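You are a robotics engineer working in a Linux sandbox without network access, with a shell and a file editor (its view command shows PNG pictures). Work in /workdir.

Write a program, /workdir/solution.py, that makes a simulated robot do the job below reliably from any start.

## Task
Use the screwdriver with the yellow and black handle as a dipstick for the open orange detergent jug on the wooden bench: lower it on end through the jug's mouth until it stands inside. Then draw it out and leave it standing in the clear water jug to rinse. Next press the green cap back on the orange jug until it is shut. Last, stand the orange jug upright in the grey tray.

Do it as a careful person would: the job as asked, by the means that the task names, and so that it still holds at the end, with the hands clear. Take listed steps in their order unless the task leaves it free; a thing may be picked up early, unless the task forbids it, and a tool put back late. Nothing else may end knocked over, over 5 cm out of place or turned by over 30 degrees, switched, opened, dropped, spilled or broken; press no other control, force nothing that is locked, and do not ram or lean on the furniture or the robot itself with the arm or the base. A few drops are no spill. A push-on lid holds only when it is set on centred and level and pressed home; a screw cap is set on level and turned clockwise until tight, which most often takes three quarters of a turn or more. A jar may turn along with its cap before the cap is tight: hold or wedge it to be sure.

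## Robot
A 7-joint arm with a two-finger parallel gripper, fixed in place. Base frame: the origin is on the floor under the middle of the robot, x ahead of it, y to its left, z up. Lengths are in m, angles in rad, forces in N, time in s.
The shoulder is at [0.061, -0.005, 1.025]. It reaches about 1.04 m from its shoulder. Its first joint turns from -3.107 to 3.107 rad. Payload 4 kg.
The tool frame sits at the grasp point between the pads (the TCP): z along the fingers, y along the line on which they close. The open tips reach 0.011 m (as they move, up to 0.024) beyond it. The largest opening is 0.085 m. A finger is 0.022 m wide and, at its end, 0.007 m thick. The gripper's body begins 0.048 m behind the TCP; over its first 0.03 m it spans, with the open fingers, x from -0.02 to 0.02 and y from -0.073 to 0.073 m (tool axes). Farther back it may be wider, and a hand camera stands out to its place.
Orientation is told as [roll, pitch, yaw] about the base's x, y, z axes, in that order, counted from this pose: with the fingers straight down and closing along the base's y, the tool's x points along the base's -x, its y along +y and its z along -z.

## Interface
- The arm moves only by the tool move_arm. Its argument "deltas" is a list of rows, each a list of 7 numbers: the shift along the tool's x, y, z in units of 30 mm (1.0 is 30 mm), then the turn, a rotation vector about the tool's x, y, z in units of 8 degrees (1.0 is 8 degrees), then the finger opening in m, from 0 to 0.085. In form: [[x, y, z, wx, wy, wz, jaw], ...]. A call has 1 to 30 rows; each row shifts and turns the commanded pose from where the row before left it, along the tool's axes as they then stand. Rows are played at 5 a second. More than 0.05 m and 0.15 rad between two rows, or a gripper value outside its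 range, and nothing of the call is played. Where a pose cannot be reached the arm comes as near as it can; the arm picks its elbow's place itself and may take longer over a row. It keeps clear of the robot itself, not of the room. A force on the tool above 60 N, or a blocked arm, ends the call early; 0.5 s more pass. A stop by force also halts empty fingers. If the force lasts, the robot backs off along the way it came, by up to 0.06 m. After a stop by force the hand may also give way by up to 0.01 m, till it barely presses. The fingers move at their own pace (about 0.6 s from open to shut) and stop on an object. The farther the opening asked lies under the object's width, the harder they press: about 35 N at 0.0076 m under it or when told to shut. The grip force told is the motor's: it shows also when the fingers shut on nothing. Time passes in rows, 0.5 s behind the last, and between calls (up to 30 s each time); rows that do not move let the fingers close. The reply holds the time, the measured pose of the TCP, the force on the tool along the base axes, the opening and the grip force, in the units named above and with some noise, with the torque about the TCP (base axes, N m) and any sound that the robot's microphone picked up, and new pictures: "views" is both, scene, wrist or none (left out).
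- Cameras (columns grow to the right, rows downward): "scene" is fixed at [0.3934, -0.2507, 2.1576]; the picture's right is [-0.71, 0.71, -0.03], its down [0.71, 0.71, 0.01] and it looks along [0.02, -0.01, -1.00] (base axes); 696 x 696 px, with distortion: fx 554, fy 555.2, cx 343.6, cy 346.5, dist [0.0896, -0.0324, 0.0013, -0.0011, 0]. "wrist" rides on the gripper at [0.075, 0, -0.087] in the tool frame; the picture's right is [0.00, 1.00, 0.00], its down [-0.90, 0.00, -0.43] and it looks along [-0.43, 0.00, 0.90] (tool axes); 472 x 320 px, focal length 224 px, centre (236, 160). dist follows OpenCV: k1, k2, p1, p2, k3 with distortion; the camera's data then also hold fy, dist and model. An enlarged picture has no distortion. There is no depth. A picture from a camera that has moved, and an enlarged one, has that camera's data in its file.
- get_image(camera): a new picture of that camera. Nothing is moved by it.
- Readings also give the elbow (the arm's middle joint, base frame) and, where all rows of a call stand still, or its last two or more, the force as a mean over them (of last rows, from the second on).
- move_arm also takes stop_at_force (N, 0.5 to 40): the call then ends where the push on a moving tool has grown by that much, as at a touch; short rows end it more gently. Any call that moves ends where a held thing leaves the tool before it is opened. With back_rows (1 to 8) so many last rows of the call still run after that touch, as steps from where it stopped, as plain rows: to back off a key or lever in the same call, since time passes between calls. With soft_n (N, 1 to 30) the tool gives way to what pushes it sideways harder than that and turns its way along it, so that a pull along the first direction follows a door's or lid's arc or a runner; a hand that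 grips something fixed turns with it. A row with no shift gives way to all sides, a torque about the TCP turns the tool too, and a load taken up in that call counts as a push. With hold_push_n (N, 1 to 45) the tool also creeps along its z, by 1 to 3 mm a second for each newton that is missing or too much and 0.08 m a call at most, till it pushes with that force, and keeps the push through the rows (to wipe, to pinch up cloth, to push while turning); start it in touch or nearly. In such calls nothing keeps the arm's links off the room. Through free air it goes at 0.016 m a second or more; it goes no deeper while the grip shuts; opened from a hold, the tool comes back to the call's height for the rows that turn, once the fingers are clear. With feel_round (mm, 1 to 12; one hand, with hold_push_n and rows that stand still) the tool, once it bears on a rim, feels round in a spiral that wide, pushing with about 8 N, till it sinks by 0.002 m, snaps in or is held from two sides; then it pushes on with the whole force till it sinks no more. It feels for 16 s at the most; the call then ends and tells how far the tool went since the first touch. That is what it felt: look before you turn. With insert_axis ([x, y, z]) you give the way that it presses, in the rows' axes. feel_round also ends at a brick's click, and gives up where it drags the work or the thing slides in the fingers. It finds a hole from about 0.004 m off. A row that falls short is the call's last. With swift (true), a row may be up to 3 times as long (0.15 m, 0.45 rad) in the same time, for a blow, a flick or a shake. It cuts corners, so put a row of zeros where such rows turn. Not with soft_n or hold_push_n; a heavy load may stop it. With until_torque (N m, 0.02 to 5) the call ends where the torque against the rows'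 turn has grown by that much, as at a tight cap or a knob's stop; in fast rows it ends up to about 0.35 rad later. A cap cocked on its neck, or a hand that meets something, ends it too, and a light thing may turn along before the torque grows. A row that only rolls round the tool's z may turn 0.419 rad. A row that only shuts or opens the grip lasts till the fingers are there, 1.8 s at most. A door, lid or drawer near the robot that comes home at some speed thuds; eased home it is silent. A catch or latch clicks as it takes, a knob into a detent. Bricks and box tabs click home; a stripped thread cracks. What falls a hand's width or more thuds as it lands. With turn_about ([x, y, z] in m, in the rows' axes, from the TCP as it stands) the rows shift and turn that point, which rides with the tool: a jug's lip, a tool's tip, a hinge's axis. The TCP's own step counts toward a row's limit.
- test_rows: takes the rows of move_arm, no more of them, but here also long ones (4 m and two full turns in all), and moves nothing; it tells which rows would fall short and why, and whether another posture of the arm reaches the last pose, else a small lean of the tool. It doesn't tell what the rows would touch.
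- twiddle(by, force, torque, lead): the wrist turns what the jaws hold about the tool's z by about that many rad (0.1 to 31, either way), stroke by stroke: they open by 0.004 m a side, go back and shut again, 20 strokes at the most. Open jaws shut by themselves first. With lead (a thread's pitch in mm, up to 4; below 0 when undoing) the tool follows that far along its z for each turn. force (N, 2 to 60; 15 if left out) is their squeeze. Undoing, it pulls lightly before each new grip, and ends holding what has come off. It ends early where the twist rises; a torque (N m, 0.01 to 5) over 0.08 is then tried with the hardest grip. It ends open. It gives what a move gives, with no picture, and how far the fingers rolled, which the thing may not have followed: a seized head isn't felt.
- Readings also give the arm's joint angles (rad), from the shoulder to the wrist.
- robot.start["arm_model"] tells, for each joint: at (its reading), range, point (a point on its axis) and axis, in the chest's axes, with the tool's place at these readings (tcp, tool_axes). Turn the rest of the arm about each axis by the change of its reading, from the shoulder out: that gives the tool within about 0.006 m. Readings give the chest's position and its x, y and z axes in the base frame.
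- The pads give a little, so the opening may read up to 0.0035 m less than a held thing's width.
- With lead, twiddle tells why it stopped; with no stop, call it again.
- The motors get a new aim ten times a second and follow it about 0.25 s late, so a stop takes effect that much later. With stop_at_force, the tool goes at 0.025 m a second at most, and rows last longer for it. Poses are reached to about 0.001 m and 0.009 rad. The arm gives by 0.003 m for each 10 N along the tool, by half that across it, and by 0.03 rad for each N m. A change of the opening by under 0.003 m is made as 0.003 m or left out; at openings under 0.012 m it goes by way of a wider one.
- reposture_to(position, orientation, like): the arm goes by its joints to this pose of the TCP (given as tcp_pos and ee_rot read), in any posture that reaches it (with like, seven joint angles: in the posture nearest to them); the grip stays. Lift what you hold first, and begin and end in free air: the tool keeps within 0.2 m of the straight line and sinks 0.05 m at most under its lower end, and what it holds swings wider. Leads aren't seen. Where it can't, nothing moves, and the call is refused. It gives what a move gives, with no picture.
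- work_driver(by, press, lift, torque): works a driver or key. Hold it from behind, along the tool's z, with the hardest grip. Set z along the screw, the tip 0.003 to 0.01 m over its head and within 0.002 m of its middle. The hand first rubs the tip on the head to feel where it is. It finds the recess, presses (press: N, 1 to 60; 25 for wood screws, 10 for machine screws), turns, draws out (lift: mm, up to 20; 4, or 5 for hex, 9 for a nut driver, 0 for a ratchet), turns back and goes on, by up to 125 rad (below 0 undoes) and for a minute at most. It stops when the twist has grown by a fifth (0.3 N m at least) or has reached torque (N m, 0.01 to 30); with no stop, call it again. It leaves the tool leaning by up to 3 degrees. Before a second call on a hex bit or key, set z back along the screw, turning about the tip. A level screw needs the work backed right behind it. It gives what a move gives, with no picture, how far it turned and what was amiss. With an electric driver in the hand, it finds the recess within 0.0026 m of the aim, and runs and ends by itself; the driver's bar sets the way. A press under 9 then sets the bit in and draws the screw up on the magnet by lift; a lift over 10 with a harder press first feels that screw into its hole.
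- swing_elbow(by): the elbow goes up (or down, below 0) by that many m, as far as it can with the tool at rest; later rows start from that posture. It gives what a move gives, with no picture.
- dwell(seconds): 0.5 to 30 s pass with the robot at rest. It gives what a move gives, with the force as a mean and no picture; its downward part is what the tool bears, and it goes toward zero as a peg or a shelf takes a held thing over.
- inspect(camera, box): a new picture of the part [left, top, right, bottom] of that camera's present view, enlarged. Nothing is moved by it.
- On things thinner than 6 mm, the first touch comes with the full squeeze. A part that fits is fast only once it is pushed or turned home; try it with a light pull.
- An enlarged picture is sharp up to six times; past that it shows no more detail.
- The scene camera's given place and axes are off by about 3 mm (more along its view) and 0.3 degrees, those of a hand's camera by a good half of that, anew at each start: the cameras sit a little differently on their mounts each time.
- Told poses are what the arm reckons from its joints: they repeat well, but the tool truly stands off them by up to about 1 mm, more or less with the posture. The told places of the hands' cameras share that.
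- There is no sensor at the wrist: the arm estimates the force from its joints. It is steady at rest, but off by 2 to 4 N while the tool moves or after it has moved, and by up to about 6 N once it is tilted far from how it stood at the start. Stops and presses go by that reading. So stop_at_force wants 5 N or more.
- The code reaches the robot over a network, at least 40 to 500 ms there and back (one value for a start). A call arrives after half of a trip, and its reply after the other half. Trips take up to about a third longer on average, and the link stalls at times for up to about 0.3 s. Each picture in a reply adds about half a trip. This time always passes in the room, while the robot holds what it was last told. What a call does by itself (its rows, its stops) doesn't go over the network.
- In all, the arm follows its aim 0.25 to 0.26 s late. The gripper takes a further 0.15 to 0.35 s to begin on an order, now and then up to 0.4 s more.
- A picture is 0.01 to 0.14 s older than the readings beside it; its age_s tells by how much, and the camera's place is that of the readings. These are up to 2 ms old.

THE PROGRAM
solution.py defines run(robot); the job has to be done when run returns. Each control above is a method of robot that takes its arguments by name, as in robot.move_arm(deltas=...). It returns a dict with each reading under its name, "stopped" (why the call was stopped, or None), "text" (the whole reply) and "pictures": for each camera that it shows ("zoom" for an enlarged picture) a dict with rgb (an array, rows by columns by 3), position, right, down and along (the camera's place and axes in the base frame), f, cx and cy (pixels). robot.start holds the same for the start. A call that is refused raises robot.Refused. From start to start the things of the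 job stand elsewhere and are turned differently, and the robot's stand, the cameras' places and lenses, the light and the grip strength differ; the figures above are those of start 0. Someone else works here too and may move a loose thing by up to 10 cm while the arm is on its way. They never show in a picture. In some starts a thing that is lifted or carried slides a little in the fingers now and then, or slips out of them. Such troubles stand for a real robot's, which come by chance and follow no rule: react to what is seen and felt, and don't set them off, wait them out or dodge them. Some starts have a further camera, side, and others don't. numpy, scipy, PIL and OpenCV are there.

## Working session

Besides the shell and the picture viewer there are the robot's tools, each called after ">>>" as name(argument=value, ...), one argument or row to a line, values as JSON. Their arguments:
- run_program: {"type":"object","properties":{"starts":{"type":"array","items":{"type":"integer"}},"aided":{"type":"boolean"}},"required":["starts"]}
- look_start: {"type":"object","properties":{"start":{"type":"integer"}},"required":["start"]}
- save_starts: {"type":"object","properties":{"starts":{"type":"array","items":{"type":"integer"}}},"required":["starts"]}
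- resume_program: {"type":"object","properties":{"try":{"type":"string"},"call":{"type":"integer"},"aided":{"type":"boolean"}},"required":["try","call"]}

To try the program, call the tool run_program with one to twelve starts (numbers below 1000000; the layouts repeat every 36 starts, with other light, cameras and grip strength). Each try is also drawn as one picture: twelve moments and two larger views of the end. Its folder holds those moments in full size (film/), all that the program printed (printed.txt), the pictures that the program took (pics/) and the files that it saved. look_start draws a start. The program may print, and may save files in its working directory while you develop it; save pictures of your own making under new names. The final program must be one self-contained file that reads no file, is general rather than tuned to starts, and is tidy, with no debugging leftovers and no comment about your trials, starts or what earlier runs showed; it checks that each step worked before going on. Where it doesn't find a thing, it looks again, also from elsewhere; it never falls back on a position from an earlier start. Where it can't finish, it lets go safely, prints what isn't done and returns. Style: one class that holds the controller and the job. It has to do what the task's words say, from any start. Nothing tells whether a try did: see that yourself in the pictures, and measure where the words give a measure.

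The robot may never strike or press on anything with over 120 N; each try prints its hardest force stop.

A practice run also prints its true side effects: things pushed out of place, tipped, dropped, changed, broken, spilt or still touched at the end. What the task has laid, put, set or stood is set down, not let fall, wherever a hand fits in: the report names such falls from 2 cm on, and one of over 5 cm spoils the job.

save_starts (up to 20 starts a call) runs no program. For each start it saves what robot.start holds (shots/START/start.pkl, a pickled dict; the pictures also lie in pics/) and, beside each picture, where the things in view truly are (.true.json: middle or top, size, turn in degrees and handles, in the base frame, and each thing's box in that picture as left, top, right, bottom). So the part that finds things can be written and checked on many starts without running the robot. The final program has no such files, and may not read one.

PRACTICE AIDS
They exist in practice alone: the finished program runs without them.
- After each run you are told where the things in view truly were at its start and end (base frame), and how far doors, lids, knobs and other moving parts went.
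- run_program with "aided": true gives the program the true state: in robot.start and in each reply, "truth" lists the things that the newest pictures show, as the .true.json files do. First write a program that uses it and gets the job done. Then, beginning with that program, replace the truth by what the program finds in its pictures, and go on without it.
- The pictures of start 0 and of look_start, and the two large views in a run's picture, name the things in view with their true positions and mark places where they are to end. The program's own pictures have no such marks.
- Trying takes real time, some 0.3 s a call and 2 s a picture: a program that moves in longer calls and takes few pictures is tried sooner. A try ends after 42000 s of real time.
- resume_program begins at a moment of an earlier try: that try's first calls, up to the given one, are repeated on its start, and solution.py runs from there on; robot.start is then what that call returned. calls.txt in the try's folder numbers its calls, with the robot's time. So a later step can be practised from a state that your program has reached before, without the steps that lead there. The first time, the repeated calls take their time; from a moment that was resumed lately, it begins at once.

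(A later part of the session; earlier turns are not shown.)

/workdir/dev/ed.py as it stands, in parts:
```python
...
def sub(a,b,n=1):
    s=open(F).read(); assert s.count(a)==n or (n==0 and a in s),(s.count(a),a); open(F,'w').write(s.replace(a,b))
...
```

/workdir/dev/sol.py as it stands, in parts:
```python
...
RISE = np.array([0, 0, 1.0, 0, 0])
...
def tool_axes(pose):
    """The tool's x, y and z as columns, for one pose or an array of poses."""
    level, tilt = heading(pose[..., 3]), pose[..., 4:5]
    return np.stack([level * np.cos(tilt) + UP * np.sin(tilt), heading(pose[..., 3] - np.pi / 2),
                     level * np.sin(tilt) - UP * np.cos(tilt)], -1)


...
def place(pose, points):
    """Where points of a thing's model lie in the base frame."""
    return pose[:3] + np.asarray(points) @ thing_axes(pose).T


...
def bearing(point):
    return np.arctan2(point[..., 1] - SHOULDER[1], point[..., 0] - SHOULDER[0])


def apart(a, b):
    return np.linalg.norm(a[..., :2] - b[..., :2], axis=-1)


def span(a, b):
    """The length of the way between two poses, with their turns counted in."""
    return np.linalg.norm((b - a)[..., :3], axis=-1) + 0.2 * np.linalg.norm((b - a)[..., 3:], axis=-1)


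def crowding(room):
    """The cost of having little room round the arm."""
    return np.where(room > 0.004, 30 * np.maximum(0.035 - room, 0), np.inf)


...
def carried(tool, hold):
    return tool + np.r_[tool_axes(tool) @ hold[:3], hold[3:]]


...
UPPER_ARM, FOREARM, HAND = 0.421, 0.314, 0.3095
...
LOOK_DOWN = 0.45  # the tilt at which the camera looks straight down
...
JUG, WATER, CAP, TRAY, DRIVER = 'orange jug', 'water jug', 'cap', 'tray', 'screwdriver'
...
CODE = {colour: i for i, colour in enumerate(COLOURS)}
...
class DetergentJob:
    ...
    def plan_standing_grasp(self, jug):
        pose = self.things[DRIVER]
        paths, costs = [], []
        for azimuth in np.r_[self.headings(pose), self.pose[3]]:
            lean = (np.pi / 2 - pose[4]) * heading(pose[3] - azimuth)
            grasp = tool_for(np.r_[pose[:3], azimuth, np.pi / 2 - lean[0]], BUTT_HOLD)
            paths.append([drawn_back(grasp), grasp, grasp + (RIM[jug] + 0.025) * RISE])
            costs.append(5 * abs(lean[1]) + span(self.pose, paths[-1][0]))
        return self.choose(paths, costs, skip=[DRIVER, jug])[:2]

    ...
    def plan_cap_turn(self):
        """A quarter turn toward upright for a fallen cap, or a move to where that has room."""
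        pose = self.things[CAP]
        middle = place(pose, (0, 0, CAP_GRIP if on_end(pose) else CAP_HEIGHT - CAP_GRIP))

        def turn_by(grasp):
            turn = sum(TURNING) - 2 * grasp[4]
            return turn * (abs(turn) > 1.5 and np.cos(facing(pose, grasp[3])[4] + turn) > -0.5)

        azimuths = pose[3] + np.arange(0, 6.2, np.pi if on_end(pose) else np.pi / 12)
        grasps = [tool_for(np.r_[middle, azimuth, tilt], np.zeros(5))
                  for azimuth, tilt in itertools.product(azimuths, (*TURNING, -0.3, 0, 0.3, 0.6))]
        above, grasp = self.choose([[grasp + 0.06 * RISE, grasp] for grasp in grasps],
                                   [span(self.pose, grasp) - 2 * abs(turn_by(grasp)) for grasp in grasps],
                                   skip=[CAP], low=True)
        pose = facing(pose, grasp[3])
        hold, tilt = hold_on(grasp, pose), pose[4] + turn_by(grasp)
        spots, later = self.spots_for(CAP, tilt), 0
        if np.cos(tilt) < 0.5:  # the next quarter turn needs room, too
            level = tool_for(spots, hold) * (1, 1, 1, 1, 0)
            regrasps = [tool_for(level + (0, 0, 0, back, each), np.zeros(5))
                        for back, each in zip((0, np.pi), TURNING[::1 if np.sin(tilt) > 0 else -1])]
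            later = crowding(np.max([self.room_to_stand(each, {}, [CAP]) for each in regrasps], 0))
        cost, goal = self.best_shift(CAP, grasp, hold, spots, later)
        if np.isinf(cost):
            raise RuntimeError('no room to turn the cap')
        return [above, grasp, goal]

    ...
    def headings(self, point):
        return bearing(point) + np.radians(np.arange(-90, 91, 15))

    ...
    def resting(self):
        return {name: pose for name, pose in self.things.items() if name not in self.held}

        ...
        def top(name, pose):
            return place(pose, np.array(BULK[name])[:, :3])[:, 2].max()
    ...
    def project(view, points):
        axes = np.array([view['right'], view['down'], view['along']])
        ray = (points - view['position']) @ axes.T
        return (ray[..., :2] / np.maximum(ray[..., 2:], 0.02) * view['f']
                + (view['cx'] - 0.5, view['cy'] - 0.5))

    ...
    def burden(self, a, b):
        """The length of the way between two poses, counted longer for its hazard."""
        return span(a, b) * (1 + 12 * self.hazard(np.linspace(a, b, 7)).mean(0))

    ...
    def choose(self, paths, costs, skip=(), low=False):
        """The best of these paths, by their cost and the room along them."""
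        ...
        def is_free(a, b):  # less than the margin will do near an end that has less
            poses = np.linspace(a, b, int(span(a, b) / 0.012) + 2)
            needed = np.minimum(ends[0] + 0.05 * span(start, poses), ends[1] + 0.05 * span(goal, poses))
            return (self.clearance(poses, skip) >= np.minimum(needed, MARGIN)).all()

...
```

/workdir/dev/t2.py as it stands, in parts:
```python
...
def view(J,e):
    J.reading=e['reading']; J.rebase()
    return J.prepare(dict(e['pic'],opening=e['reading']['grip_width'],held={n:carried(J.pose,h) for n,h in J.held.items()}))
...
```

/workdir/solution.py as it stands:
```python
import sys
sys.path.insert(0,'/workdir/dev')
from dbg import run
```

```bash
cd /workdir; sed -n 851,1300p dev/sol.py
```

```text
                                 borderType=cv2.BORDER_CONSTANT)
        peaks = (votes == cv2.dilate(votes, np.ones((5, 5)))) & (votes > 0.15)
        poses = []
        for x, y, _ in grid[peaks][np.argsort(-votes[peaks])[:6]]:
            pose = np.array([x, y, TOP + origin + raised, 0, np.pi / 2 if name == BUTT else 0])
            if name not in (CAP, BUTT):
                clear = self.unhidden(views, name, pose)
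                for rounds in (2, 0):
                    turned = pose + np.outer(np.radians(np.arange(0, 360, 7.5)), np.eye(5)[3])
                    pose = self.best(clear, name, turned)
                    pose = self.refine(clear, name, pose, np.vstack([SLIDE, TURN]), rounds)
            poses.append(pose)
        return poses

    def fit_held(self, view):
        """Measures how the screwdriver or the cap sits in the fingers."""
        if len(self.held) != 1:
            return
        (name, hold), = self.held.items()
        pose, side = carried(self.pose, hold), tool_axes(self.pose)[:, 1]
        sight = (pose[:3] - view['position']) / np.linalg.norm(pose[:3] - view['position'])
        shifts = np.pad(0.002 * np.array([side, np.cross(sight, side), 2 * sight]), [(0, 0), (0, 2)])
        if name == CAP:
            pose = self.refine([view], CAP, pose, shifts, 5)
            pitch = np.r_[0.002 * heading(pose[3]), 0, 0.05]
            tipped = self.refine([view], CAP, pose, np.vstack([shifts, pitch]), 5)
            if abs(tipped[4] - pose[4]) > 0.08:  # less can't be told from none
                pose = tipped
        else:
            pose = self.best([view], BUTT, pose + np.outer(np.arange(-12, 13), shifts[1]))
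            for _ in range(2):
                pose = self.aim_at_collar(view, self.refine([view], BUTT, pose, shifts, 5))
        if self.match([view], BUTT if name == DRIVER else CAP, pose, PATCH[name][0]) < 0.1:
            raise RuntimeError(f'the {name} is not seen in the fingers')
        self.held[name] = hold_on(self.pose, pose)

    def aim_at_collar(self, view, butt):
        """Tilts the held screwdriver about its butt till its yellow collar is where it is seen."""
        label, box = self.render(view, BUTT, butt)
        evidence = np.maximum(view['evidence'], -0.2) * (np.arange(len(COLOURS)) == CODE['yellow'])
        evidence[box][cv2.dilate(label, np.ones((9, 9))) > 0] = 0
        views = [dict(view, evidence=evidence)]
        side, pitch = np.r_[tool_axes(self.pose)[:, 1], 0, 0], np.eye(5)[4]
        pose = self.best(views, DRIVER, butt + np.outer(np.arange(-0.7, 0.7, 0.01), pitch))
        pose = self.refine(views, DRIVER, pose, np.array([0.002 * side, 0.02 * pitch]), 3)
        if self.score(views, DRIVER, pose) < 60:
            return butt
        self.skew = (pose - butt) @ side / COLLAR
        return np.r_[butt[:4], pose[4]]

    def is_below(self, view, jug):
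        """Whether the jug shows through the gap between the fingers."""
        views = self.unhidden([view], jug, self.things[jug])
        return self.match(views, jug, self.things[jug], PATCH[jug][0]) > SURE_MATCH[jug]

    # ---- Pictures ----

    def shoot(self):
        picture = self.play([[0] * 6 + [self.jaw]], views='wrist')['pictures']['wrist']
        self.rebase()
        self.check_grip()
        return dict(picture, position=picture['position'] + tool_axes(self.pose) @ self.mount,
                    opening=self.reading['grip_width'],
                    held={name: carried(self.pose, hold) for name, hold in self.held.items()})

    def look(self):
        return self.prepare(self.shoot())

    @staticmethod
    def chroma(rgb):
        log = np.log(cv2.GaussianBlur(rgb.astype(np.float32), (0, 0), 0.7) + 4)
        return log[..., :2] - log[..., 1:]

    def prepare(self, shot):
        """Adds to a picture the evidence for each colour, from -1 to 1, and where it counts."""
        rgb = shot['rgb']
        a, b = np.moveaxis(self.chroma(rgb) - self.wood, 2, 0)
        glare = rgb[..., 0] > 243
        redder = (a - 0.17 * b + 0.045 + 0.06 * glare) / 0.05
        pale, tint = -0.6 * a - 0.8 * b, 0.8 * a - 0.6 * b
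        neutral = np.minimum((0.17 - np.abs(tint)) / 0.05, (0.62 - pale) / 0.08)
        light = cv2.GaussianBlur(rgb.mean(2), (0, 0), 0.7)
        wood = np.maximum(0.085 - np.hypot(a, b), 0) / 0.03
        orange = np.minimum((0.3 * a + b - 0.16) / 0.1, (a + 0.15) / 0.05)
        label = np.minimum(np.minimum((pale - 0.2) / 0.1, neutral), 0)  # neither for nor against
        tests = dict(
            none=[0 * a], blank=[0 * a], orange=[np.maximum(orange, label)],
            yellow=[(b - a - 0.17) / 0.1, -redder, (b + 0.1) / 0.1, (a + 0.3) / 0.08 + 3 * glare],
            black=[(pale - 0.15) / 0.1, neutral, (120 - light) / 20],
            steel=[(pale - 0.15) / 0.1, neutral], green=[(-tint - 0.13) / 0.08, (pale - 0.2) / 0.15],
            blue=[(pale - 0.55) / 0.15, (tint + 0.2) / 0.08], water=[(pale - 0.12) / 0.08, neutral],
            grey=[(pale - 0.2) / 0.12, neutral], wood=[wood], other=[-wood])
        evidence = np.dstack([np.min(tests[colour], 0) for colour in COLOURS])
        seen = np.ones(a.shape, np.uint8)
        seen[305:, 172:300] = 0
        wide, narrow = FINGER_OUTLINE
        finger = wide + (narrow - wide) * (OPEN - shot['opening']) / 0.052
        for outline in (finger, finger * (-1, 1) + (472, 0)):
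            cv2.fillPoly(seen, [outline.astype(np.int32)], 0)
        seen = cv2.erode(seen, np.ones((5, 5)))
        return dict(shot, seen=seen,
                    evidence=np.clip(evidence, -1, 1).astype(np.float32) * seen[..., None])

    def unhidden(self, views, name, pose):
        """The views without what is hidden by things that are held or stand taller."""
        def top(name, pose):
            return place(pose, np.array(BULK[name])[:, :3])[:, 2].max()
        taller = {other: at for other, at in self.resting().items() if top(other, at) > top(name, pose)}
        result = []
        for view in views:
            cover = np.zeros_like(view['seen'])
            for other, at in {**taller, **view['held']}.items():
                if other != name:
                    label, box = self.render(view, other, at)
                    cover[box] |= label
            free = cv2.dilate(cover, np.ones((11, 11))) == 0
            result.append(dict(view, seen=view['seen'] * free,
                               evidence=view['evidence'] * free[..., None]))
        return result

    @staticmethod
    def project(view, points):
        axes = np.array([view['right'], view['down'], view['along']])
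        ray = (points - view['position']) @ axes.T
        return (ray[..., :2] / np.maximum(ray[..., 2:], 0.02) * view['f']
                + (view['cx'] - 0.5, view['cy'] - 0.5))

    def render(self, view, name, pose):
        """A thing's colour codes, drawn into the box of the picture that holds it."""
        axes = thing_axes(pose).T
        parts = [(colour, pose[:3] + points @ axes) for colour, points in PARTS[name]]
        parts.sort(key=lambda part: (part[0] != 'water',
                                     -np.linalg.norm(part[1].mean(0) - view['position'])))
        hulls = [cv2.convexHull(self.project(view, points).astype(np.float32))[:, 0]
                 for _, points in parts]
        corners, size = np.vstack(hulls), np.array(view['seen'].shape[::-1])
        low = np.clip(corners.min(0) - 8, 0, size - 1).astype(int)
        high = np.clip(corners.max(0) + 9, low + 1, size).astype(int)
        label = np.zeros((high - low)[::-1], np.uint8)
        for (colour, _), hull in zip(parts, hulls):
            out = hull - hull.mean(0)  # drawing adds half a pixel all round
            hull = hull - 0.5 * out / np.maximum(np.hypot(*out.T), 0.5)[:, None]
            cv2.fillConvexPoly(label, ((hull - low) * 16).round().astype(np.int32), CODE[colour], 8, 4)
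        return label, np.s_[low[1]:high[1], low[0]:high[0]]

    def score(self, views, name, pose):
        total = 0
        for view in views:
            label, box = self.render(view, name, pose)
            evidence = np.take_along_axis(view['evidence'][box], label[..., None], 2)[..., 0]
            total += (evidence * WEIGHTS[label]).sum()
        return total

    def best(self, views, name, poses):
        return max(poses, key=lambda pose: self.score(views, name, pose))

    def refine(self, views, name, pose, steps, rounds=6):
        best = self.score(views, name, pose)
        for size in 0.5 ** np.arange(rounds):
            for _ in range(8):
                before = best
                for step in np.vstack([steps, -steps]) * size:
                    score = self.score(views, name, pose + step)
                    if score > best:
                        best, pose = score, pose + step
                if best == before:
                    break
        return pose

    def match(self, views, name, pose, only=None):
        """How well each colour of a thing is borne out, and ends at its outline: 1 at best."""
        hits, areas = np.zeros((2, len(COLOURS)))
        halo_colour, halo_weight = HALO[name]
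        spill, ring = 0, 1
        for view in views:
            label, box = self.render(view, name, pose)
            evidence, seen = view['evidence'][box], view['seen'][box]
            own = np.take_along_axis(evidence, label[..., None], 2)
            hits += np.bincount(label.ravel(), own.ravel(), len(hits))
            areas += np.bincount(label.ravel(), seen.ravel(), len(hits))
            halo = ((cv2.dilate(label, np.ones((15, 15))) > 0)
                    & (cv2.dilate(label, np.ones((5, 5))) == 0) & (seen > 0))
            spill += np.maximum(evidence[..., CODE[halo_colour]][halo], 0).sum()
            ring += halo.sum()
        shares = (hits - 10) / (areas + 10)
        if only:
            return shares[CODE[only]]
        plain = [CODE[colour] for colour in dict(PARTS[name]) if colour not in ('blank', 'steel')]
        shaft = hits[CODE['steel']] / (areas[CODE['steel']] + 20)
        return shares[plain].mean() + 0.2 * shaft - halo_weight * spill / ring

    def share_seen(self, views, name, pose):
        points = place(pose, np.vstack([points for _, points in PARTS[name]]))
        return max(cv2.remap(view['seen'], self.project(view, points[None]).astype(np.float32), None,
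                             cv2.INTER_NEAREST).mean() for view in views)

    # ---- Planning ----

    def on_bench(self, points):
        return (points - self.bench[:3]) @ thing_axes(self.bench)

    def hazard(self, poses):
        """How bad it would be to lose the load there: near an edge, high up or over the tray."""
        if not self.held:
            return np.zeros(poses.shape[:-1])
        load = poses[..., :3] + tool_axes(poses) @ self.load_balls(self.held)[:, :3].mean(0)
        inward, aside, height = np.moveaxis(self.on_bench(load), -1, 0)
        fall = np.abs(height - 0.11 * (JUG in self.held))
        edge = np.maximum(np.min([inward, 0.36 - inward, 0.52 - np.abs(aside)], 0), 0)
        return np.exp(-edge / (0.01 + 0.25 * fall)) + fall + 0.4 * (apart(load, self.things[TRAY]) < 0.11)

    def burden(self, a, b):
        """The length of the way between two poses, counted longer for its hazard."""
        return span(a, b) * (1 + 12 * self.hazard(np.linspace(a, b, 7)).mean(0))

    def load_balls(self, held):
        balls = [np.zeros((0, 4))]
        for name, hold in held.items():
            tool = np.array([0, 0, 0, 0, -hold[4]])
            bulk = np.array(BULK[name])
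            balls.append(np.c_[place(carried(tool, hold), bulk[:, :3]) @ tool_axes(tool), bulk[:, 3]])
        return np.vstack(balls)

    def clearance(self, poses, skip=(), low=False, held=None):
        """The room round the arm and its load at each pose; below zero where it can't be taken.

        Things in skip are left out; with low, the fingers and the load may be at the bench.
        """
        axes, half = tool_axes(poses), self.reading['grip_width'] / 2
        finger = [(half + 0.002, 0.008, 0.011), (half + 0.004, -0.012, 0.012),
                  (0.028 + 0.6 * half, -0.035, 0.02), (0.04 + 0.3 * half, -0.065, 0.02)]
        working = np.vstack([[(0, side * y, z, r) for side in (-1, 1) for y, z, r in finger],
                             self.load_balls(self.held if held is None else held)])
        balls = np.vstack([working, HAND_BALLS])
        wrist, elbow, reach = self.arm_at(poses)
        centres = np.concatenate([poses[:, None, :3] + balls[:, :3] @ axes.swapaxes(1, 2),
                                  np.linspace(elbow, wrist, 4, endpoint=False, axis=1)], 1)
        local = self.on_bench(centres)[:, :, None]
        outside = np.maximum(FURNITURE[:, 0::2] - local, local - FURNITURE[:, 1::2])
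        gaps = np.linalg.norm(np.maximum(outside, 0), axis=-1) + np.minimum(outside.max(-1), 0)
        gaps[:, :len(working), :3] += 0.1 * low
        gaps = gaps.min(-1)
        for name, pose in self.resting().items():
            if name not in skip:
                bulk = np.array(BULK[name])
                away = centres[:, :, None] - place(pose, bulk[:, :3])
                away[..., 2] = np.maximum(away[..., 2], 0)
                gaps = np.minimum(gaps, (np.linalg.norm(away, axis=-1) - bulk[:, 3]).min(-1))
        gaps = (gaps - np.r_[balls[:, 3], [0.06] * 4]).min(1)
        return np.minimum(gaps, reach + np.where(reach < 0, -0.05, 0.03))

    @staticmethod
    def arm_at(poses):
        """The wrist, the elbow at its highest, and the margin to the arm's limits."""
        fingers = tool_axes(poses)[..., 2]
        wrist = poses[:, :3] - HAND * fingers
        length = np.linalg.norm(wrist - SHOULDER, axis=1, keepdims=True)
        along = (wrist - SHOULDER) / length
        across = UP - along * along[:, 2:]
        across /= np.linalg.norm(across, axis=1, keepdims=True)
        out = np.clip((UPPER_ARM ** 2 - FOREARM ** 2 + length ** 2) / (2 * length), -UPPER_ARM, UPPER_ARM)
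        elbow = SHOULDER + out * along + np.sqrt(UPPER_ARM ** 2 - out ** 2) * across
        bend = np.arccos(np.clip(((wrist - elbow) * fingers).sum(1) / FOREARM, -1, 1))
        twist = np.abs(poses[:, 3] - bearing(wrist))
        return wrist, elbow, np.min([0.725 - length[:, 0], length[:, 0] - 0.26, 0.2 * (1.98 - bend),
                                     0.2 * (2.8 - twist), apart(wrist, SHOULDER) - 0.12], 0)

    def sweep(self, path, skip=(), low=True):
        poses = [np.linspace(a, b, int(span(a, b) / 0.012) + 2) for a, b in zip(path, path[1:])]
        return self.clearance(np.vstack(poses or path), skip, low)

    def choose(self, paths, costs, skip=(), low=False):
        """The best of these paths, by their cost and the room along them."""
        best, best_cost = None, np.inf
        for i in np.argsort(costs):
            if costs[i] > best_cost:
                break
            cost = costs[i] + crowding(self.sweep(paths[i], skip, low).min())
            if cost < best_cost:
                best, best_cost = paths[i], cost
        if best is None:
            raise RuntimeError('no pose of the arm has room')
        return best

    def route(self, goal, skip=()):
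        """A way to the goal: straight, or where ways that grow from both its ends meet."""
        start = self.pose
        ends = self.clearance(np.array([start, goal]), skip) - 0.004

        def is_free(a, b):  # less than the margin will do near an end that has less
            poses = np.linspace(a, b, int(span(a, b) / 0.012) + 2)
            needed = np.minimum(ends[0] + 0.05 * span(start, poses), ends[1] + 0.05 * span(goal, poses))
            return (self.clearance(poses, skip) >= np.minimum(needed, MARGIN)).all()

        def shortened(way):
            for i, j in itertools.combinations(range(len(way)), 2):
                part = np.array(way[i:j + 1])
                if (j > i + 1 and self.burden(way[i], way[j]) < 1.1 * self.burden(part[:-1], part[1:]).sum()
                        and is_free(way[i], way[j])):
                    return shortened(way[:i + 1] + way[j:])
            return way

        if not self.held and is_free(start, goal):
            return [goal]
        trees = [[start]], [[goal]]
        for via in self.detours(goal, skip):
            joined = []
            for tree in trees:
                nearest = sorted(tree[1:], key=lambda way: span(way[-1], via))[:2]
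                way = next((way for way in tree[:1] + nearest if is_free(way[-1], via)), None)
                if way:
                    tree.append(way + [via])
                    joined.append(way)
            if len(joined) == 2:
                return shortened(joined[0] + [via] + joined[1][::-1])[1:]
        raise RuntimeError('no clear way for the arm')

    def detours(self, goal, skip):
        """Free poses to pass through, roughly the best first."""
        start, count = self.pose, 2000
        spread = [0.08, 0.08, 0.12 * (JUG not in self.held), 0.3, 0.3 * (not self.level)]
        noise = self.random.normal(size=(count, 5)) * spread * self.random.uniform(0, 1.5, (count, 1))
        vias = start + (goal - start) * self.random.uniform(size=(count, 5)) + noise
        vias = np.vstack([start, vias[self.clearance(vias, skip) >= MARGIN]])
        vias = vias[np.argsort(self.burden(start[None], vias) + self.burden(vias, goal[None]))]
        lifts = [end + height * RISE for height in (0.05, 0.1, 0.16, 0.24) for end in (start, goal)]
        return [*vias[:100], start, *lifts, *vias[100::2]]

    # ---- Moving ----

    def play(self, rows, views='none', **options):
        return self.note(self.robot.move_arm(deltas=rows, views=views, **options))

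    def note(self, reading):
        """Keeps a reply. The cap is heard to snap as it shuts, and to pop as it opens."""
        self.reading = reading
        for sound in re.findall(r'snap|pop', ' '.join(re.findall(r'heard:.*', reading['text']))):
            self.shut = sound == 'snap'
        return reading

    def rebase(self):
        """Takes the measured pose as the one that the next rows start from."""
        self.axes = Rotation.from_euler('xyz', self.reading['ee_rot']).as_matrix() * (-1, 1, -1)
        turn = wrap(np.arctan2(self.axes[0, 1], -self.axes[1, 1]) - self.pose[3])
        tilt = np.arctan2(self.axes[2, 0], -self.axes[2, 2])
        self.pose = np.r_[self.reading['tcp_pos'], self.pose[3] + turn, tilt]

    def move(self, *goals, step=0.03, **options):
        """Goes straight through these poses. Returns False where a wanted touch ends the move."""
        path = []
        for a, b in zip((self.pose,) + goals, goals):
            rows = max(np.linalg.norm((b - a)[:3]) / step, np.hypot(*(b - a)[3:]) / (3.7 * step), 1)
            path += list(np.linspace(a, b, int(np.ceil(rows)) + 1)[1:])
        for first in range(0, len(path), 30):
            rows = []
            for pose in path[first:first + 30]:
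                shift = (pose - self.pose)[:3] @ self.axes / 0.03
                turn = Rotation.from_matrix(self.axes.T @ tool_axes(pose)).as_rotvec()
                rows.append(np.r_[shift, turn / np.radians(8), self.jaw].tolist())
                self.pose, self.axes = pose, tool_axes(pose)
            stopped = self.play(rows, **options)['stopped']
            if stopped:
                self.rebase()
            self.check_grip()
            if stopped and 'as much as was asked' not in stopped:
                raise RuntimeError(f'the arm was {stopped}')
            if stopped:
                return False
        return True

    def feel(self, goal, force, step=0.005):
        return self.move(goal, step=step, stop_at_force=force)

    def lower(self, goal, force=8):
        if not self.feel(goal, force):
            raise RuntimeError('the hand met something on its way')

    def settle(self, goal):
        """Goes to a pose and makes up for what the arm falls short of it."""
        self.move(goal, step=0.012)
        self.play([[0] * 6 + [self.jaw]])
        self.rebase()
        self.move(goal)

    def travel(self, goal, skip=()):
        step = 0.012 if JUG in self.held else 0.02 if self.held else 0.03
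        self.move(*self.route(goal, skip), step=step)
        self.keep_elbow_up()
        if np.linalg.norm(self.reading['tcp_pos'] - goal[:3]) > 0.003:
            self.settle(goal)

    def keep_elbow_up(self):
        """Raises the elbow and, where there is room, takes the twist out of the upper arm."""
        wrist, elbow, _ = self.arm_at(self.pose[None])
        sag = elbow[0, 2] - self.reading['elbow'][2]
        if sag > 0.008:
            self.note(self.robot.swing_elbow(by=float(min(sag + 0.01, 0.4))))
        _, lean, twist, *rest = self.reading['joint angles']
        if abs(twist) > 1.3 and abs(lean) < 0.35 and self.clearance(self.pose[None]) > 0.09:
            with contextlib.suppress(self.robot.Refused):
                self.note(self.robot.reposture_to(position=self.reading['tcp_pos'],
                                                  orientation=self.reading['ee_rot'],
                                                  like=[float(bearing(wrist[0])), 0, 0, *rest]))
                self.rebase()

    def grip(self, opening):
        self.jaw = opening
        return self.play([[0] * 6 + [opening]])['grip_width']


def run(robot):
    DetergentJob(robot).run()
```

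```bash
cd /workdir; awk 'length>100 {print FILENAME": "FNR": "length": "$0}' dev/sol.py; cat dev/ed.py; cat dev/dbg.py; cat dev/sum.py; python -m pyflakes dev/sol.py 2>&1 | head
```

```text
dev/sol.py: 60: 102:     return np.linalg.norm((b - a)[..., :3], axis=-1) + 0.2 * np.linalg.norm((b - a)[..., 3:], axis=-1)
dev/sol.py: 170: 101: TURNING = (0.97, 0.97 - np.pi / 2)  # tilts of the tool between which it gives the cap a quarter turn
dev/sol.py: 451: 106:                                    [span(self.pose, grasp) - 2 * abs(turn_by(grasp)) for grasp in grasps],
dev/sol.py: 549: 102:         costs = (0.3 * np.abs(askew) + 0.3 * np.abs(goals[:, 3] - bearing(goals)) + span(start, goals)
dev/sol.py: 738: 101:         """Observes a thing with the camera at this height, and the first of these distances back."""
dev/sol.py: 741: 106:         for azimuth, tilt, back in itertools.product(self.headings(middle), (0.45, 0.6, 0.3, 0.8), backs):
dev/sol.py: 872: 101:         shifts = np.pad(0.002 * np.array([side, np.cross(sight, side), 2 * sight]), [(0, 0), (0, 2)])
dev/sol.py: 940: 101:             steel=[(pale - 0.15) / 0.1, neutral], green=[(-tint - 0.13) / 0.08, (pale - 0.2) / 0.15],
dev/sol.py: 958: 104:         taller = {other: at for other, at in self.resting().items() if top(other, at) > top(name, pose)}
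dev/sol.py: 993: 103:             cv2.fillConvexPoly(label, ((hull - low) * 16).round().astype(np.int32), CODE[colour], 8, 4)
dev/sol.py: 1044: 101:         return max(cv2.remap(view['seen'], self.project(view, points[None]).astype(np.float32), None,
dev/sol.py: 1060: 106:         return np.exp(-edge / (0.01 + 0.25 * fall)) + fall + 0.4 * (apart(load, self.things[TRAY]) < 0.11)
dev/sol.py: 1071: 102:             balls.append(np.c_[place(carried(tool, hold), bulk[:, :3]) @ tool_axes(tool), bulk[:, 3]])
dev/sol.py: 1111: 106:         out = np.clip((UPPER_ARM ** 2 - FOREARM ** 2 + length ** 2) / (2 * length), -UPPER_ARM, UPPER_ARM)
dev/sol.py: 1142: 104:             needed = np.minimum(ends[0] + 0.05 * span(start, poses), ends[1] + 0.05 * span(goal, poses))
dev/sol.py: 1148: 108:                 if (j > i + 1 and self.burden(way[i], way[j]) < 1.1 * self.burden(part[:-1], part[1:]).sum()
dev/sol.py: 1172: 102:         noise = self.random.normal(size=(count, 5)) * spread * self.random.uniform(0, 1.5, (count, 1))
import re
F='/workdir/dev/sol.py'
def sub(a,b,n=1):
    s=open(F).read(); assert s.count(a)==n or (n==0 and a in s),(s.count(a),a); open(F,'w').write(s.replace(a,b))
def meth(name,text):
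    """replace a method (text may hold several, or be empty)"""
    s=open(F).read(); m=re.search(r'(    @staticmethod\n)?    def %s\(.*?(?=\n    @staticmethod\n|\n    def |\n    # ----|\n\ndef run)'%name,s,re.S); assert m,name
    text=text.strip('\n')
    open(F,'w').write(s[:m.start()]+(text+'\n' if text else '')+s[m.end()+(0 if text else 1):])
"""logging wrapper: prints what the controller believes against the truth (if given); never feeds the truth back"""
import sys,pickle,traceback,numpy as np,sol
from sol import *
np.set_printoptions(precision=3,suppress=True,linewidth=250)
NAMES={JUG:('detergent jug',.0228),WATER:('water jug',.022),CAP:('detergent jug cap',0),TRAY:('odds and ends tray',0),DRIVER:('flat screwdriver',.104)}
def tpose(o,n):
    c=np.array(o['centre']); a=np.radians(o['yaw'])
    if n==DRIVER:
        d=np.array(o['handles'][0])-c; d/=np.linalg.norm(d); return np.r_[c+d*.104,np.arctan2(d[1],d[0]),np.arcsin(d[2])]
    return np.r_[(c-NAMES[n][1]*heading(a))[:2],c[2]-o['size'][2]/2,a,np.radians(o['tilt'])]
def mm(x): return (np.array(x)*1000).round().astype(int)
class Dbg(DetergentJob):
    def __init__(s,robot):
        s.log=[]; s.T={}; s.f=open('log.txt','w'); s.calls=0; super().__init__(robot)
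    def say(s,*a): print('%.0f'%s.reading['time_s'],*a,file=s.f,flush=True)
    def stack(s): return '/'.join(f.name for f in traceback.extract_stack() if f.filename.endswith('sol.py') and f.name not in('run','look','shoot','observe','move','feel','look_at'))
    def play(s,rows,views='none',**k):
        r=super().play(rows,views,**k); s.calls+=1
        h=[l for l in r['text'].splitlines() if l.startswith('heard')]
        if h: s.say('HEARD',h,s.stack())
        if r['stopped'] and 'as much as' not in r['stopped']: s.say('STOP',r['stopped'])
        if r.get('truth'): s.T={n:tpose(o,n) for o in r['truth'] for n in NAMES if NAMES[n][0]==o['name']}
        return r
    def move(s,*g,**k):
        ok=super().move(*g,**k); r=s.reading
        s.say(' mv',s.stack(),g[-1],len(g),'err',mm(r['tcp_pos']-g[-1][:3]),r['ft_force'],r['grip_width'],'' if ok else 'TOUCH'); return ok
    def keep_elbow_up(s):
        sag=s.arm_at(s.pose[None])[1][0,2]-s.reading['elbow'][2]; q=s.reading['joint angles']; super().keep_elbow_up()
        if sag>.06 or abs(q[2])>1.3: s.say('ELBOW sag %.2f q3 %.1f > %.1f'%(sag,q[2],s.reading['joint angles'][2]),s.reading['stopped'] or '')
    def grip(s,o):
        w=super().grip(o); s.say(' grip',o,w,s.reading['grasp_force']); return w
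    def shoot(s):
        p=super().shoot(); s.log.append(dict(tag=s.stack(),shot=p,T=dict(s.T),reading={k:v for k,v in s.reading.items() if k not in('pictures','truth')},
            state=pickle.loads(pickle.dumps({k:getattr(s,k) for k in('pose','things','held','bench','wood','mount')})))); s.say('PIC',len(s.log)-1,s.stack()); return p
    def locate(s,views,n,*a,**k):
        old=s.things.get(n); ok=super().locate(views,n,*a,**k); p=s.things.get(n)
        s.say('  loc',n,ok,p,'moved',None if old is None else mm((p-old)[:3]),*(('err',mm((p-s.T[n])[:3]),round(np.degrees(wrap(p[3]-s.T[n][3])))) if n in s.T and ok else ()))
        return ok
    def fit_held(s,v):
        super().fit_held(v)
        if len(s.held)==1:
            (n,h),=s.held.items(); p=carried(s.pose,h); e=()
            if n in s.T: t=s.T[n]; e=('err',mm((p-t)[:3]))+(('tip',mm(place(p,(-LENGTH,0,0))+s.skew*LENGTH*tool_axes(s.pose)[:,1]-place(t,(-LENGTH,0,0)))) if n==DRIVER else ('true tilt',round(np.degrees(t[4]))))
            s.say('  held',n,mm(h[:3]),'%.1f %.1f'%(np.degrees(h[4]),np.degrees(p[4])),*e)
    def is_below(s,v,jug):
        s.say('  below',jug,'%.2f'%s.match(s.unhidden([v],jug,s.things[jug]),jug,s.things[jug],PATCH[jug][0])); return super().is_below(v,jug)
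    def get_clear(s):
        s.say('CLEAR',[t for _,t in s.steps_left()]); super().get_clear()
def run(robot,cls=Dbg):
    J=cls(robot); import builtins; sol.print=lambda *a:(builtins.print('%.0f'%J.reading['time_s'],*a),J.say('TROUBLE',*a))
    try: J.run()
    except Exception: traceback.print_exc(file=J.f); print(traceback.format_exc()[-400:])
    finally: J.f.close(); pickle.dump(J.log,open('log.pkl','wb'))
"""short digest of log.txt files: troubles, sounds, big errors"""
import sys,glob,re
for pat in sys.argv[1:]:
  for f in sorted(glob.glob(f'/workdir/runs/{pat}*/log.txt'),key=lambda f:int(f.split('start')[1].split('/')[0])):
    out=[]; L=open(f).read().splitlines(); pic=''
    for i,l in enumerate(L):
        t=l.split()[0] if l.split() else ''
        if 'PIC' in l: pic=l.split()[2]
        if 'TROUBLE' in l or 'STOP' in l or 'Error' in l: out.append(l.split(';')[0][:90])
        elif 'ELBOW' in l: out.append(l.replace('ELBOW ','').strip())
        elif 'HEARD' in l: out.append(t+' '+re.search(r"heard: ([^']*)",l).group(1)[:30]+'@'+l.split('/')[-1]+(' F%s'%re.search(r', (-?[\d.]+)\] [\d.]+ ',L[i+1]).group(1) if ' mv' in L[i+1] else ''))
        elif 'below' in l and 'mv' not in l: out.append('below '+l.split()[-1])
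        elif '  loc' in l:
            n=l.split('loc ')[1].split(' True')[0].split(' False')[0]
            if 'False' in l:
                if n!='water jug': out.append(f'{t} P{pic} NOT {n}')
                continue
            m=re.search(r'moved \[([^\]]*)\]',l)
            if m and max(abs(int(x)) for x in m.group(1).split())>20: out.append(f'{t} P{pic} MOVED {n} [{m.group(1)}]')
            m=re.search(r'err \[([^\]]*)\]',l)
            if m and max(abs(int(x)) for x in m.group(1).split())>9: out.append(f'{t} P{pic} err {n} [{m.group(1)}]')
        elif '  held' in l:
            m=re.search(r'tip \[([^\]]*)\]',l)
            if m and max(abs(int(x)) for x in m.group(1).split())>14: out.append(f'{t} P{pic} tip [{m.group(1)}]')
        elif ' grip 0 ' in l and not any('grip' in o for o in out): out.append('grip '+l.split()[-1])
        elif 'set_cap_on' in l and 'TOUCH' in l: out.append('capz '+re.search(r'err \[([^\]]*)\]',l).group(1).split()[-1])
        elif 'pick_up/set_down' in l: out.append('reloc')
    print(f.split('/')[-2],' | '.join(out).replace('TROUBLE Trouble','T')[:520])
python3.13: No module named pyflakes
```

```bash
cd /workdir/dev; cat > /tmp/e1.py <<'EOF'
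import sys; sys.path.insert(0,'/workdir/dev')
from ed import *
sub("""    return np.linalg.norm((b - a)[..., :3], axis=-1) + 0.2 * np.linalg.norm((b - a)[..., 3:], axis=-1)
""","""    shift, turn = (b - a)[..., :3], (b - a)[..., 3:]
    return np.linalg.norm(shift, axis=-1) + 0.2 * np.linalg.norm(turn, axis=-1)
""")
sub("# tilts of the tool between which it gives the cap a quarter turn","# the tool's tilts at the ends of a quarter turn of the cap")
sub("""        above, grasp = self.choose([[grasp + 0.06 * RISE, grasp] for grasp in grasps],
                                   [span(self.pose, grasp) - 2 * abs(turn_by(grasp)) for grasp in grasps],
                                   skip=[CAP], low=True)
""","""        paths = [[grasp + 0.06 * RISE, grasp] for grasp in grasps]
        costs = [span(self.pose, grasp) - 2 * abs(turn_by(grasp)) for grasp in grasps]
        above, grasp = self.choose(paths, costs, skip=[CAP], low=True)
""")
sub("""        costs = (0.3 * np.abs(askew) + 0.3 * np.abs(goals[:, 3] - bearing(goals)) + span(start, goals)
                 + 0.5 * np.maximum(backward, 0) + crowding(room))
""","""        costs = (0.3 * np.abs(askew) + 0.3 * np.abs(goals[:, 3] - bearing(goals))
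                 + span(start, goals) + 0.5 * np.maximum(backward, 0) + crowding(room))
""")
sub('''"""Observes a thing with the camera at this height, and the first of these distances back."""''','''"""Observes a thing from this height and one of these distances back, best the first."""''')
sub("""        paths, costs = [], []
        for azimuth, tilt, back in itertools.product(self.headings(middle), (0.45, 0.6, 0.3, 0.8), backs):
""","""        paths, costs, tilts = [], [], (LOOK_DOWN, 0.6, 0.3, 0.8)
        for azimuth, tilt, back in itertools.product(self.headings(middle), tilts, backs):
""")
sub("""        shifts = np.pad(0.002 * np.array([side, np.cross(sight, side), 2 * sight]), [(0, 0), (0, 2)])
""","""        shifts = 0.002 * np.c_[[side, np.cross(sight, side), 2 * sight], np.zeros((3, 2))]
""")
sub("""            steel=[(pale - 0.15) / 0.1, neutral], green=[(-tint - 0.13) / 0.08, (pale - 0.2) / 0.15],
""","""            steel=[(pale - 0.15) / 0.1, neutral],
            green=[(-tint - 0.13) / 0.08, (pale - 0.2) / 0.15],
""")
sub("""        taller = {other: at for other, at in self.resting().items() if top(other, at) > top(name, pose)}
        result = []
""","""
        height, result = top(name, pose), []
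        taller = {other: at for other, at in self.resting().items() if top(other, at) > height}
""")
sub("""            cv2.fillConvexPoly(label, ((hull - low) * 16).round().astype(np.int32), CODE[colour], 8, 4)
""","""            sixteenths = ((hull - low) * 16).round().astype(np.int32)
            cv2.fillConvexPoly(label, sixteenths, CODE[colour], cv2.LINE_8, 4)
""")
sub("""        return max(cv2.remap(view['seen'], self.project(view, points[None]).astype(np.float32), None,
                             cv2.INTER_NEAREST).mean() for view in views)
""","""        return max(cv2.remap(view['seen'], self.project(view, points[None]).astype(np.float32),
                             None, cv2.INTER_NEAREST).mean() for view in views)
""")
sub("""        return np.exp(-edge / (0.01 + 0.25 * fall)) + fall + 0.4 * (apart(load, self.things[TRAY]) < 0.11)
""","""        over_tray = apart(load, self.things[TRAY]) < 0.11
        return np.exp(-edge / (0.01 + 0.25 * fall)) + fall + 0.4 * over_tray
""")
sub("""            balls.append(np.c_[place(carried(tool, hold), bulk[:, :3]) @ tool_axes(tool), bulk[:, 3]])
""","""            centres = place(carried(tool, hold), bulk[:, :3]) @ tool_axes(tool)
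            balls.append(np.c_[centres, bulk[:, 3]])
""")
sub("""        out = np.clip((UPPER_ARM ** 2 - FOREARM ** 2 + length ** 2) / (2 * length), -UPPER_ARM, UPPER_ARM)
""","""        out = (UPPER_ARM ** 2 - FOREARM ** 2 + length ** 2) / (2 * length)
        out = np.clip(out, -UPPER_ARM, UPPER_ARM)
""")
sub("""            needed = np.minimum(ends[0] + 0.05 * span(start, poses), ends[1] + 0.05 * span(goal, poses))
""","""            needed = np.minimum(ends[0] + 0.05 * span(start, poses),
                                ends[1] + 0.05 * span(goal, poses))
""")
sub("""                if (j > i + 1 and self.burden(way[i], way[j]) < 1.1 * self.burden(part[:-1], part[1:]).sum()
                        and is_free(way[i], way[j])):
""","""                limit = 1.1 * self.burden(part[:-1], part[1:]).sum()
                if j > i + 1 and self.burden(way[i], way[j]) < limit and is_free(way[i], way[j]):
""")
sub("""        noise = self.random.normal(size=(count, 5)) * spread * self.random.uniform(0, 1.5, (count, 1))
""","""        noise = self.random.normal(0, spread, (count, 5)) * self.random.uniform(0, 1.5, (count, 1))
""")
EOF
python /tmp/e1.py; awk 'length>100 {print FILENAME": "FNR": "length": "$0}' sol.py; python -c "import sol"; timeout 300 python fake.py - 0 1 2 3 4 5 2>&1 | tail -12; cp sol.py ../solution.py
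```

```text
drv len 0.31 risk all 0.08 early 0.02 h early 0.056 off 0.000
drv2 len 0.25 risk all 0.17 early 0.10 h early 0.204 off 0.000
cap len 0.17 risk all 0.07 early 0.02 h early 0.071 off 0.000
```

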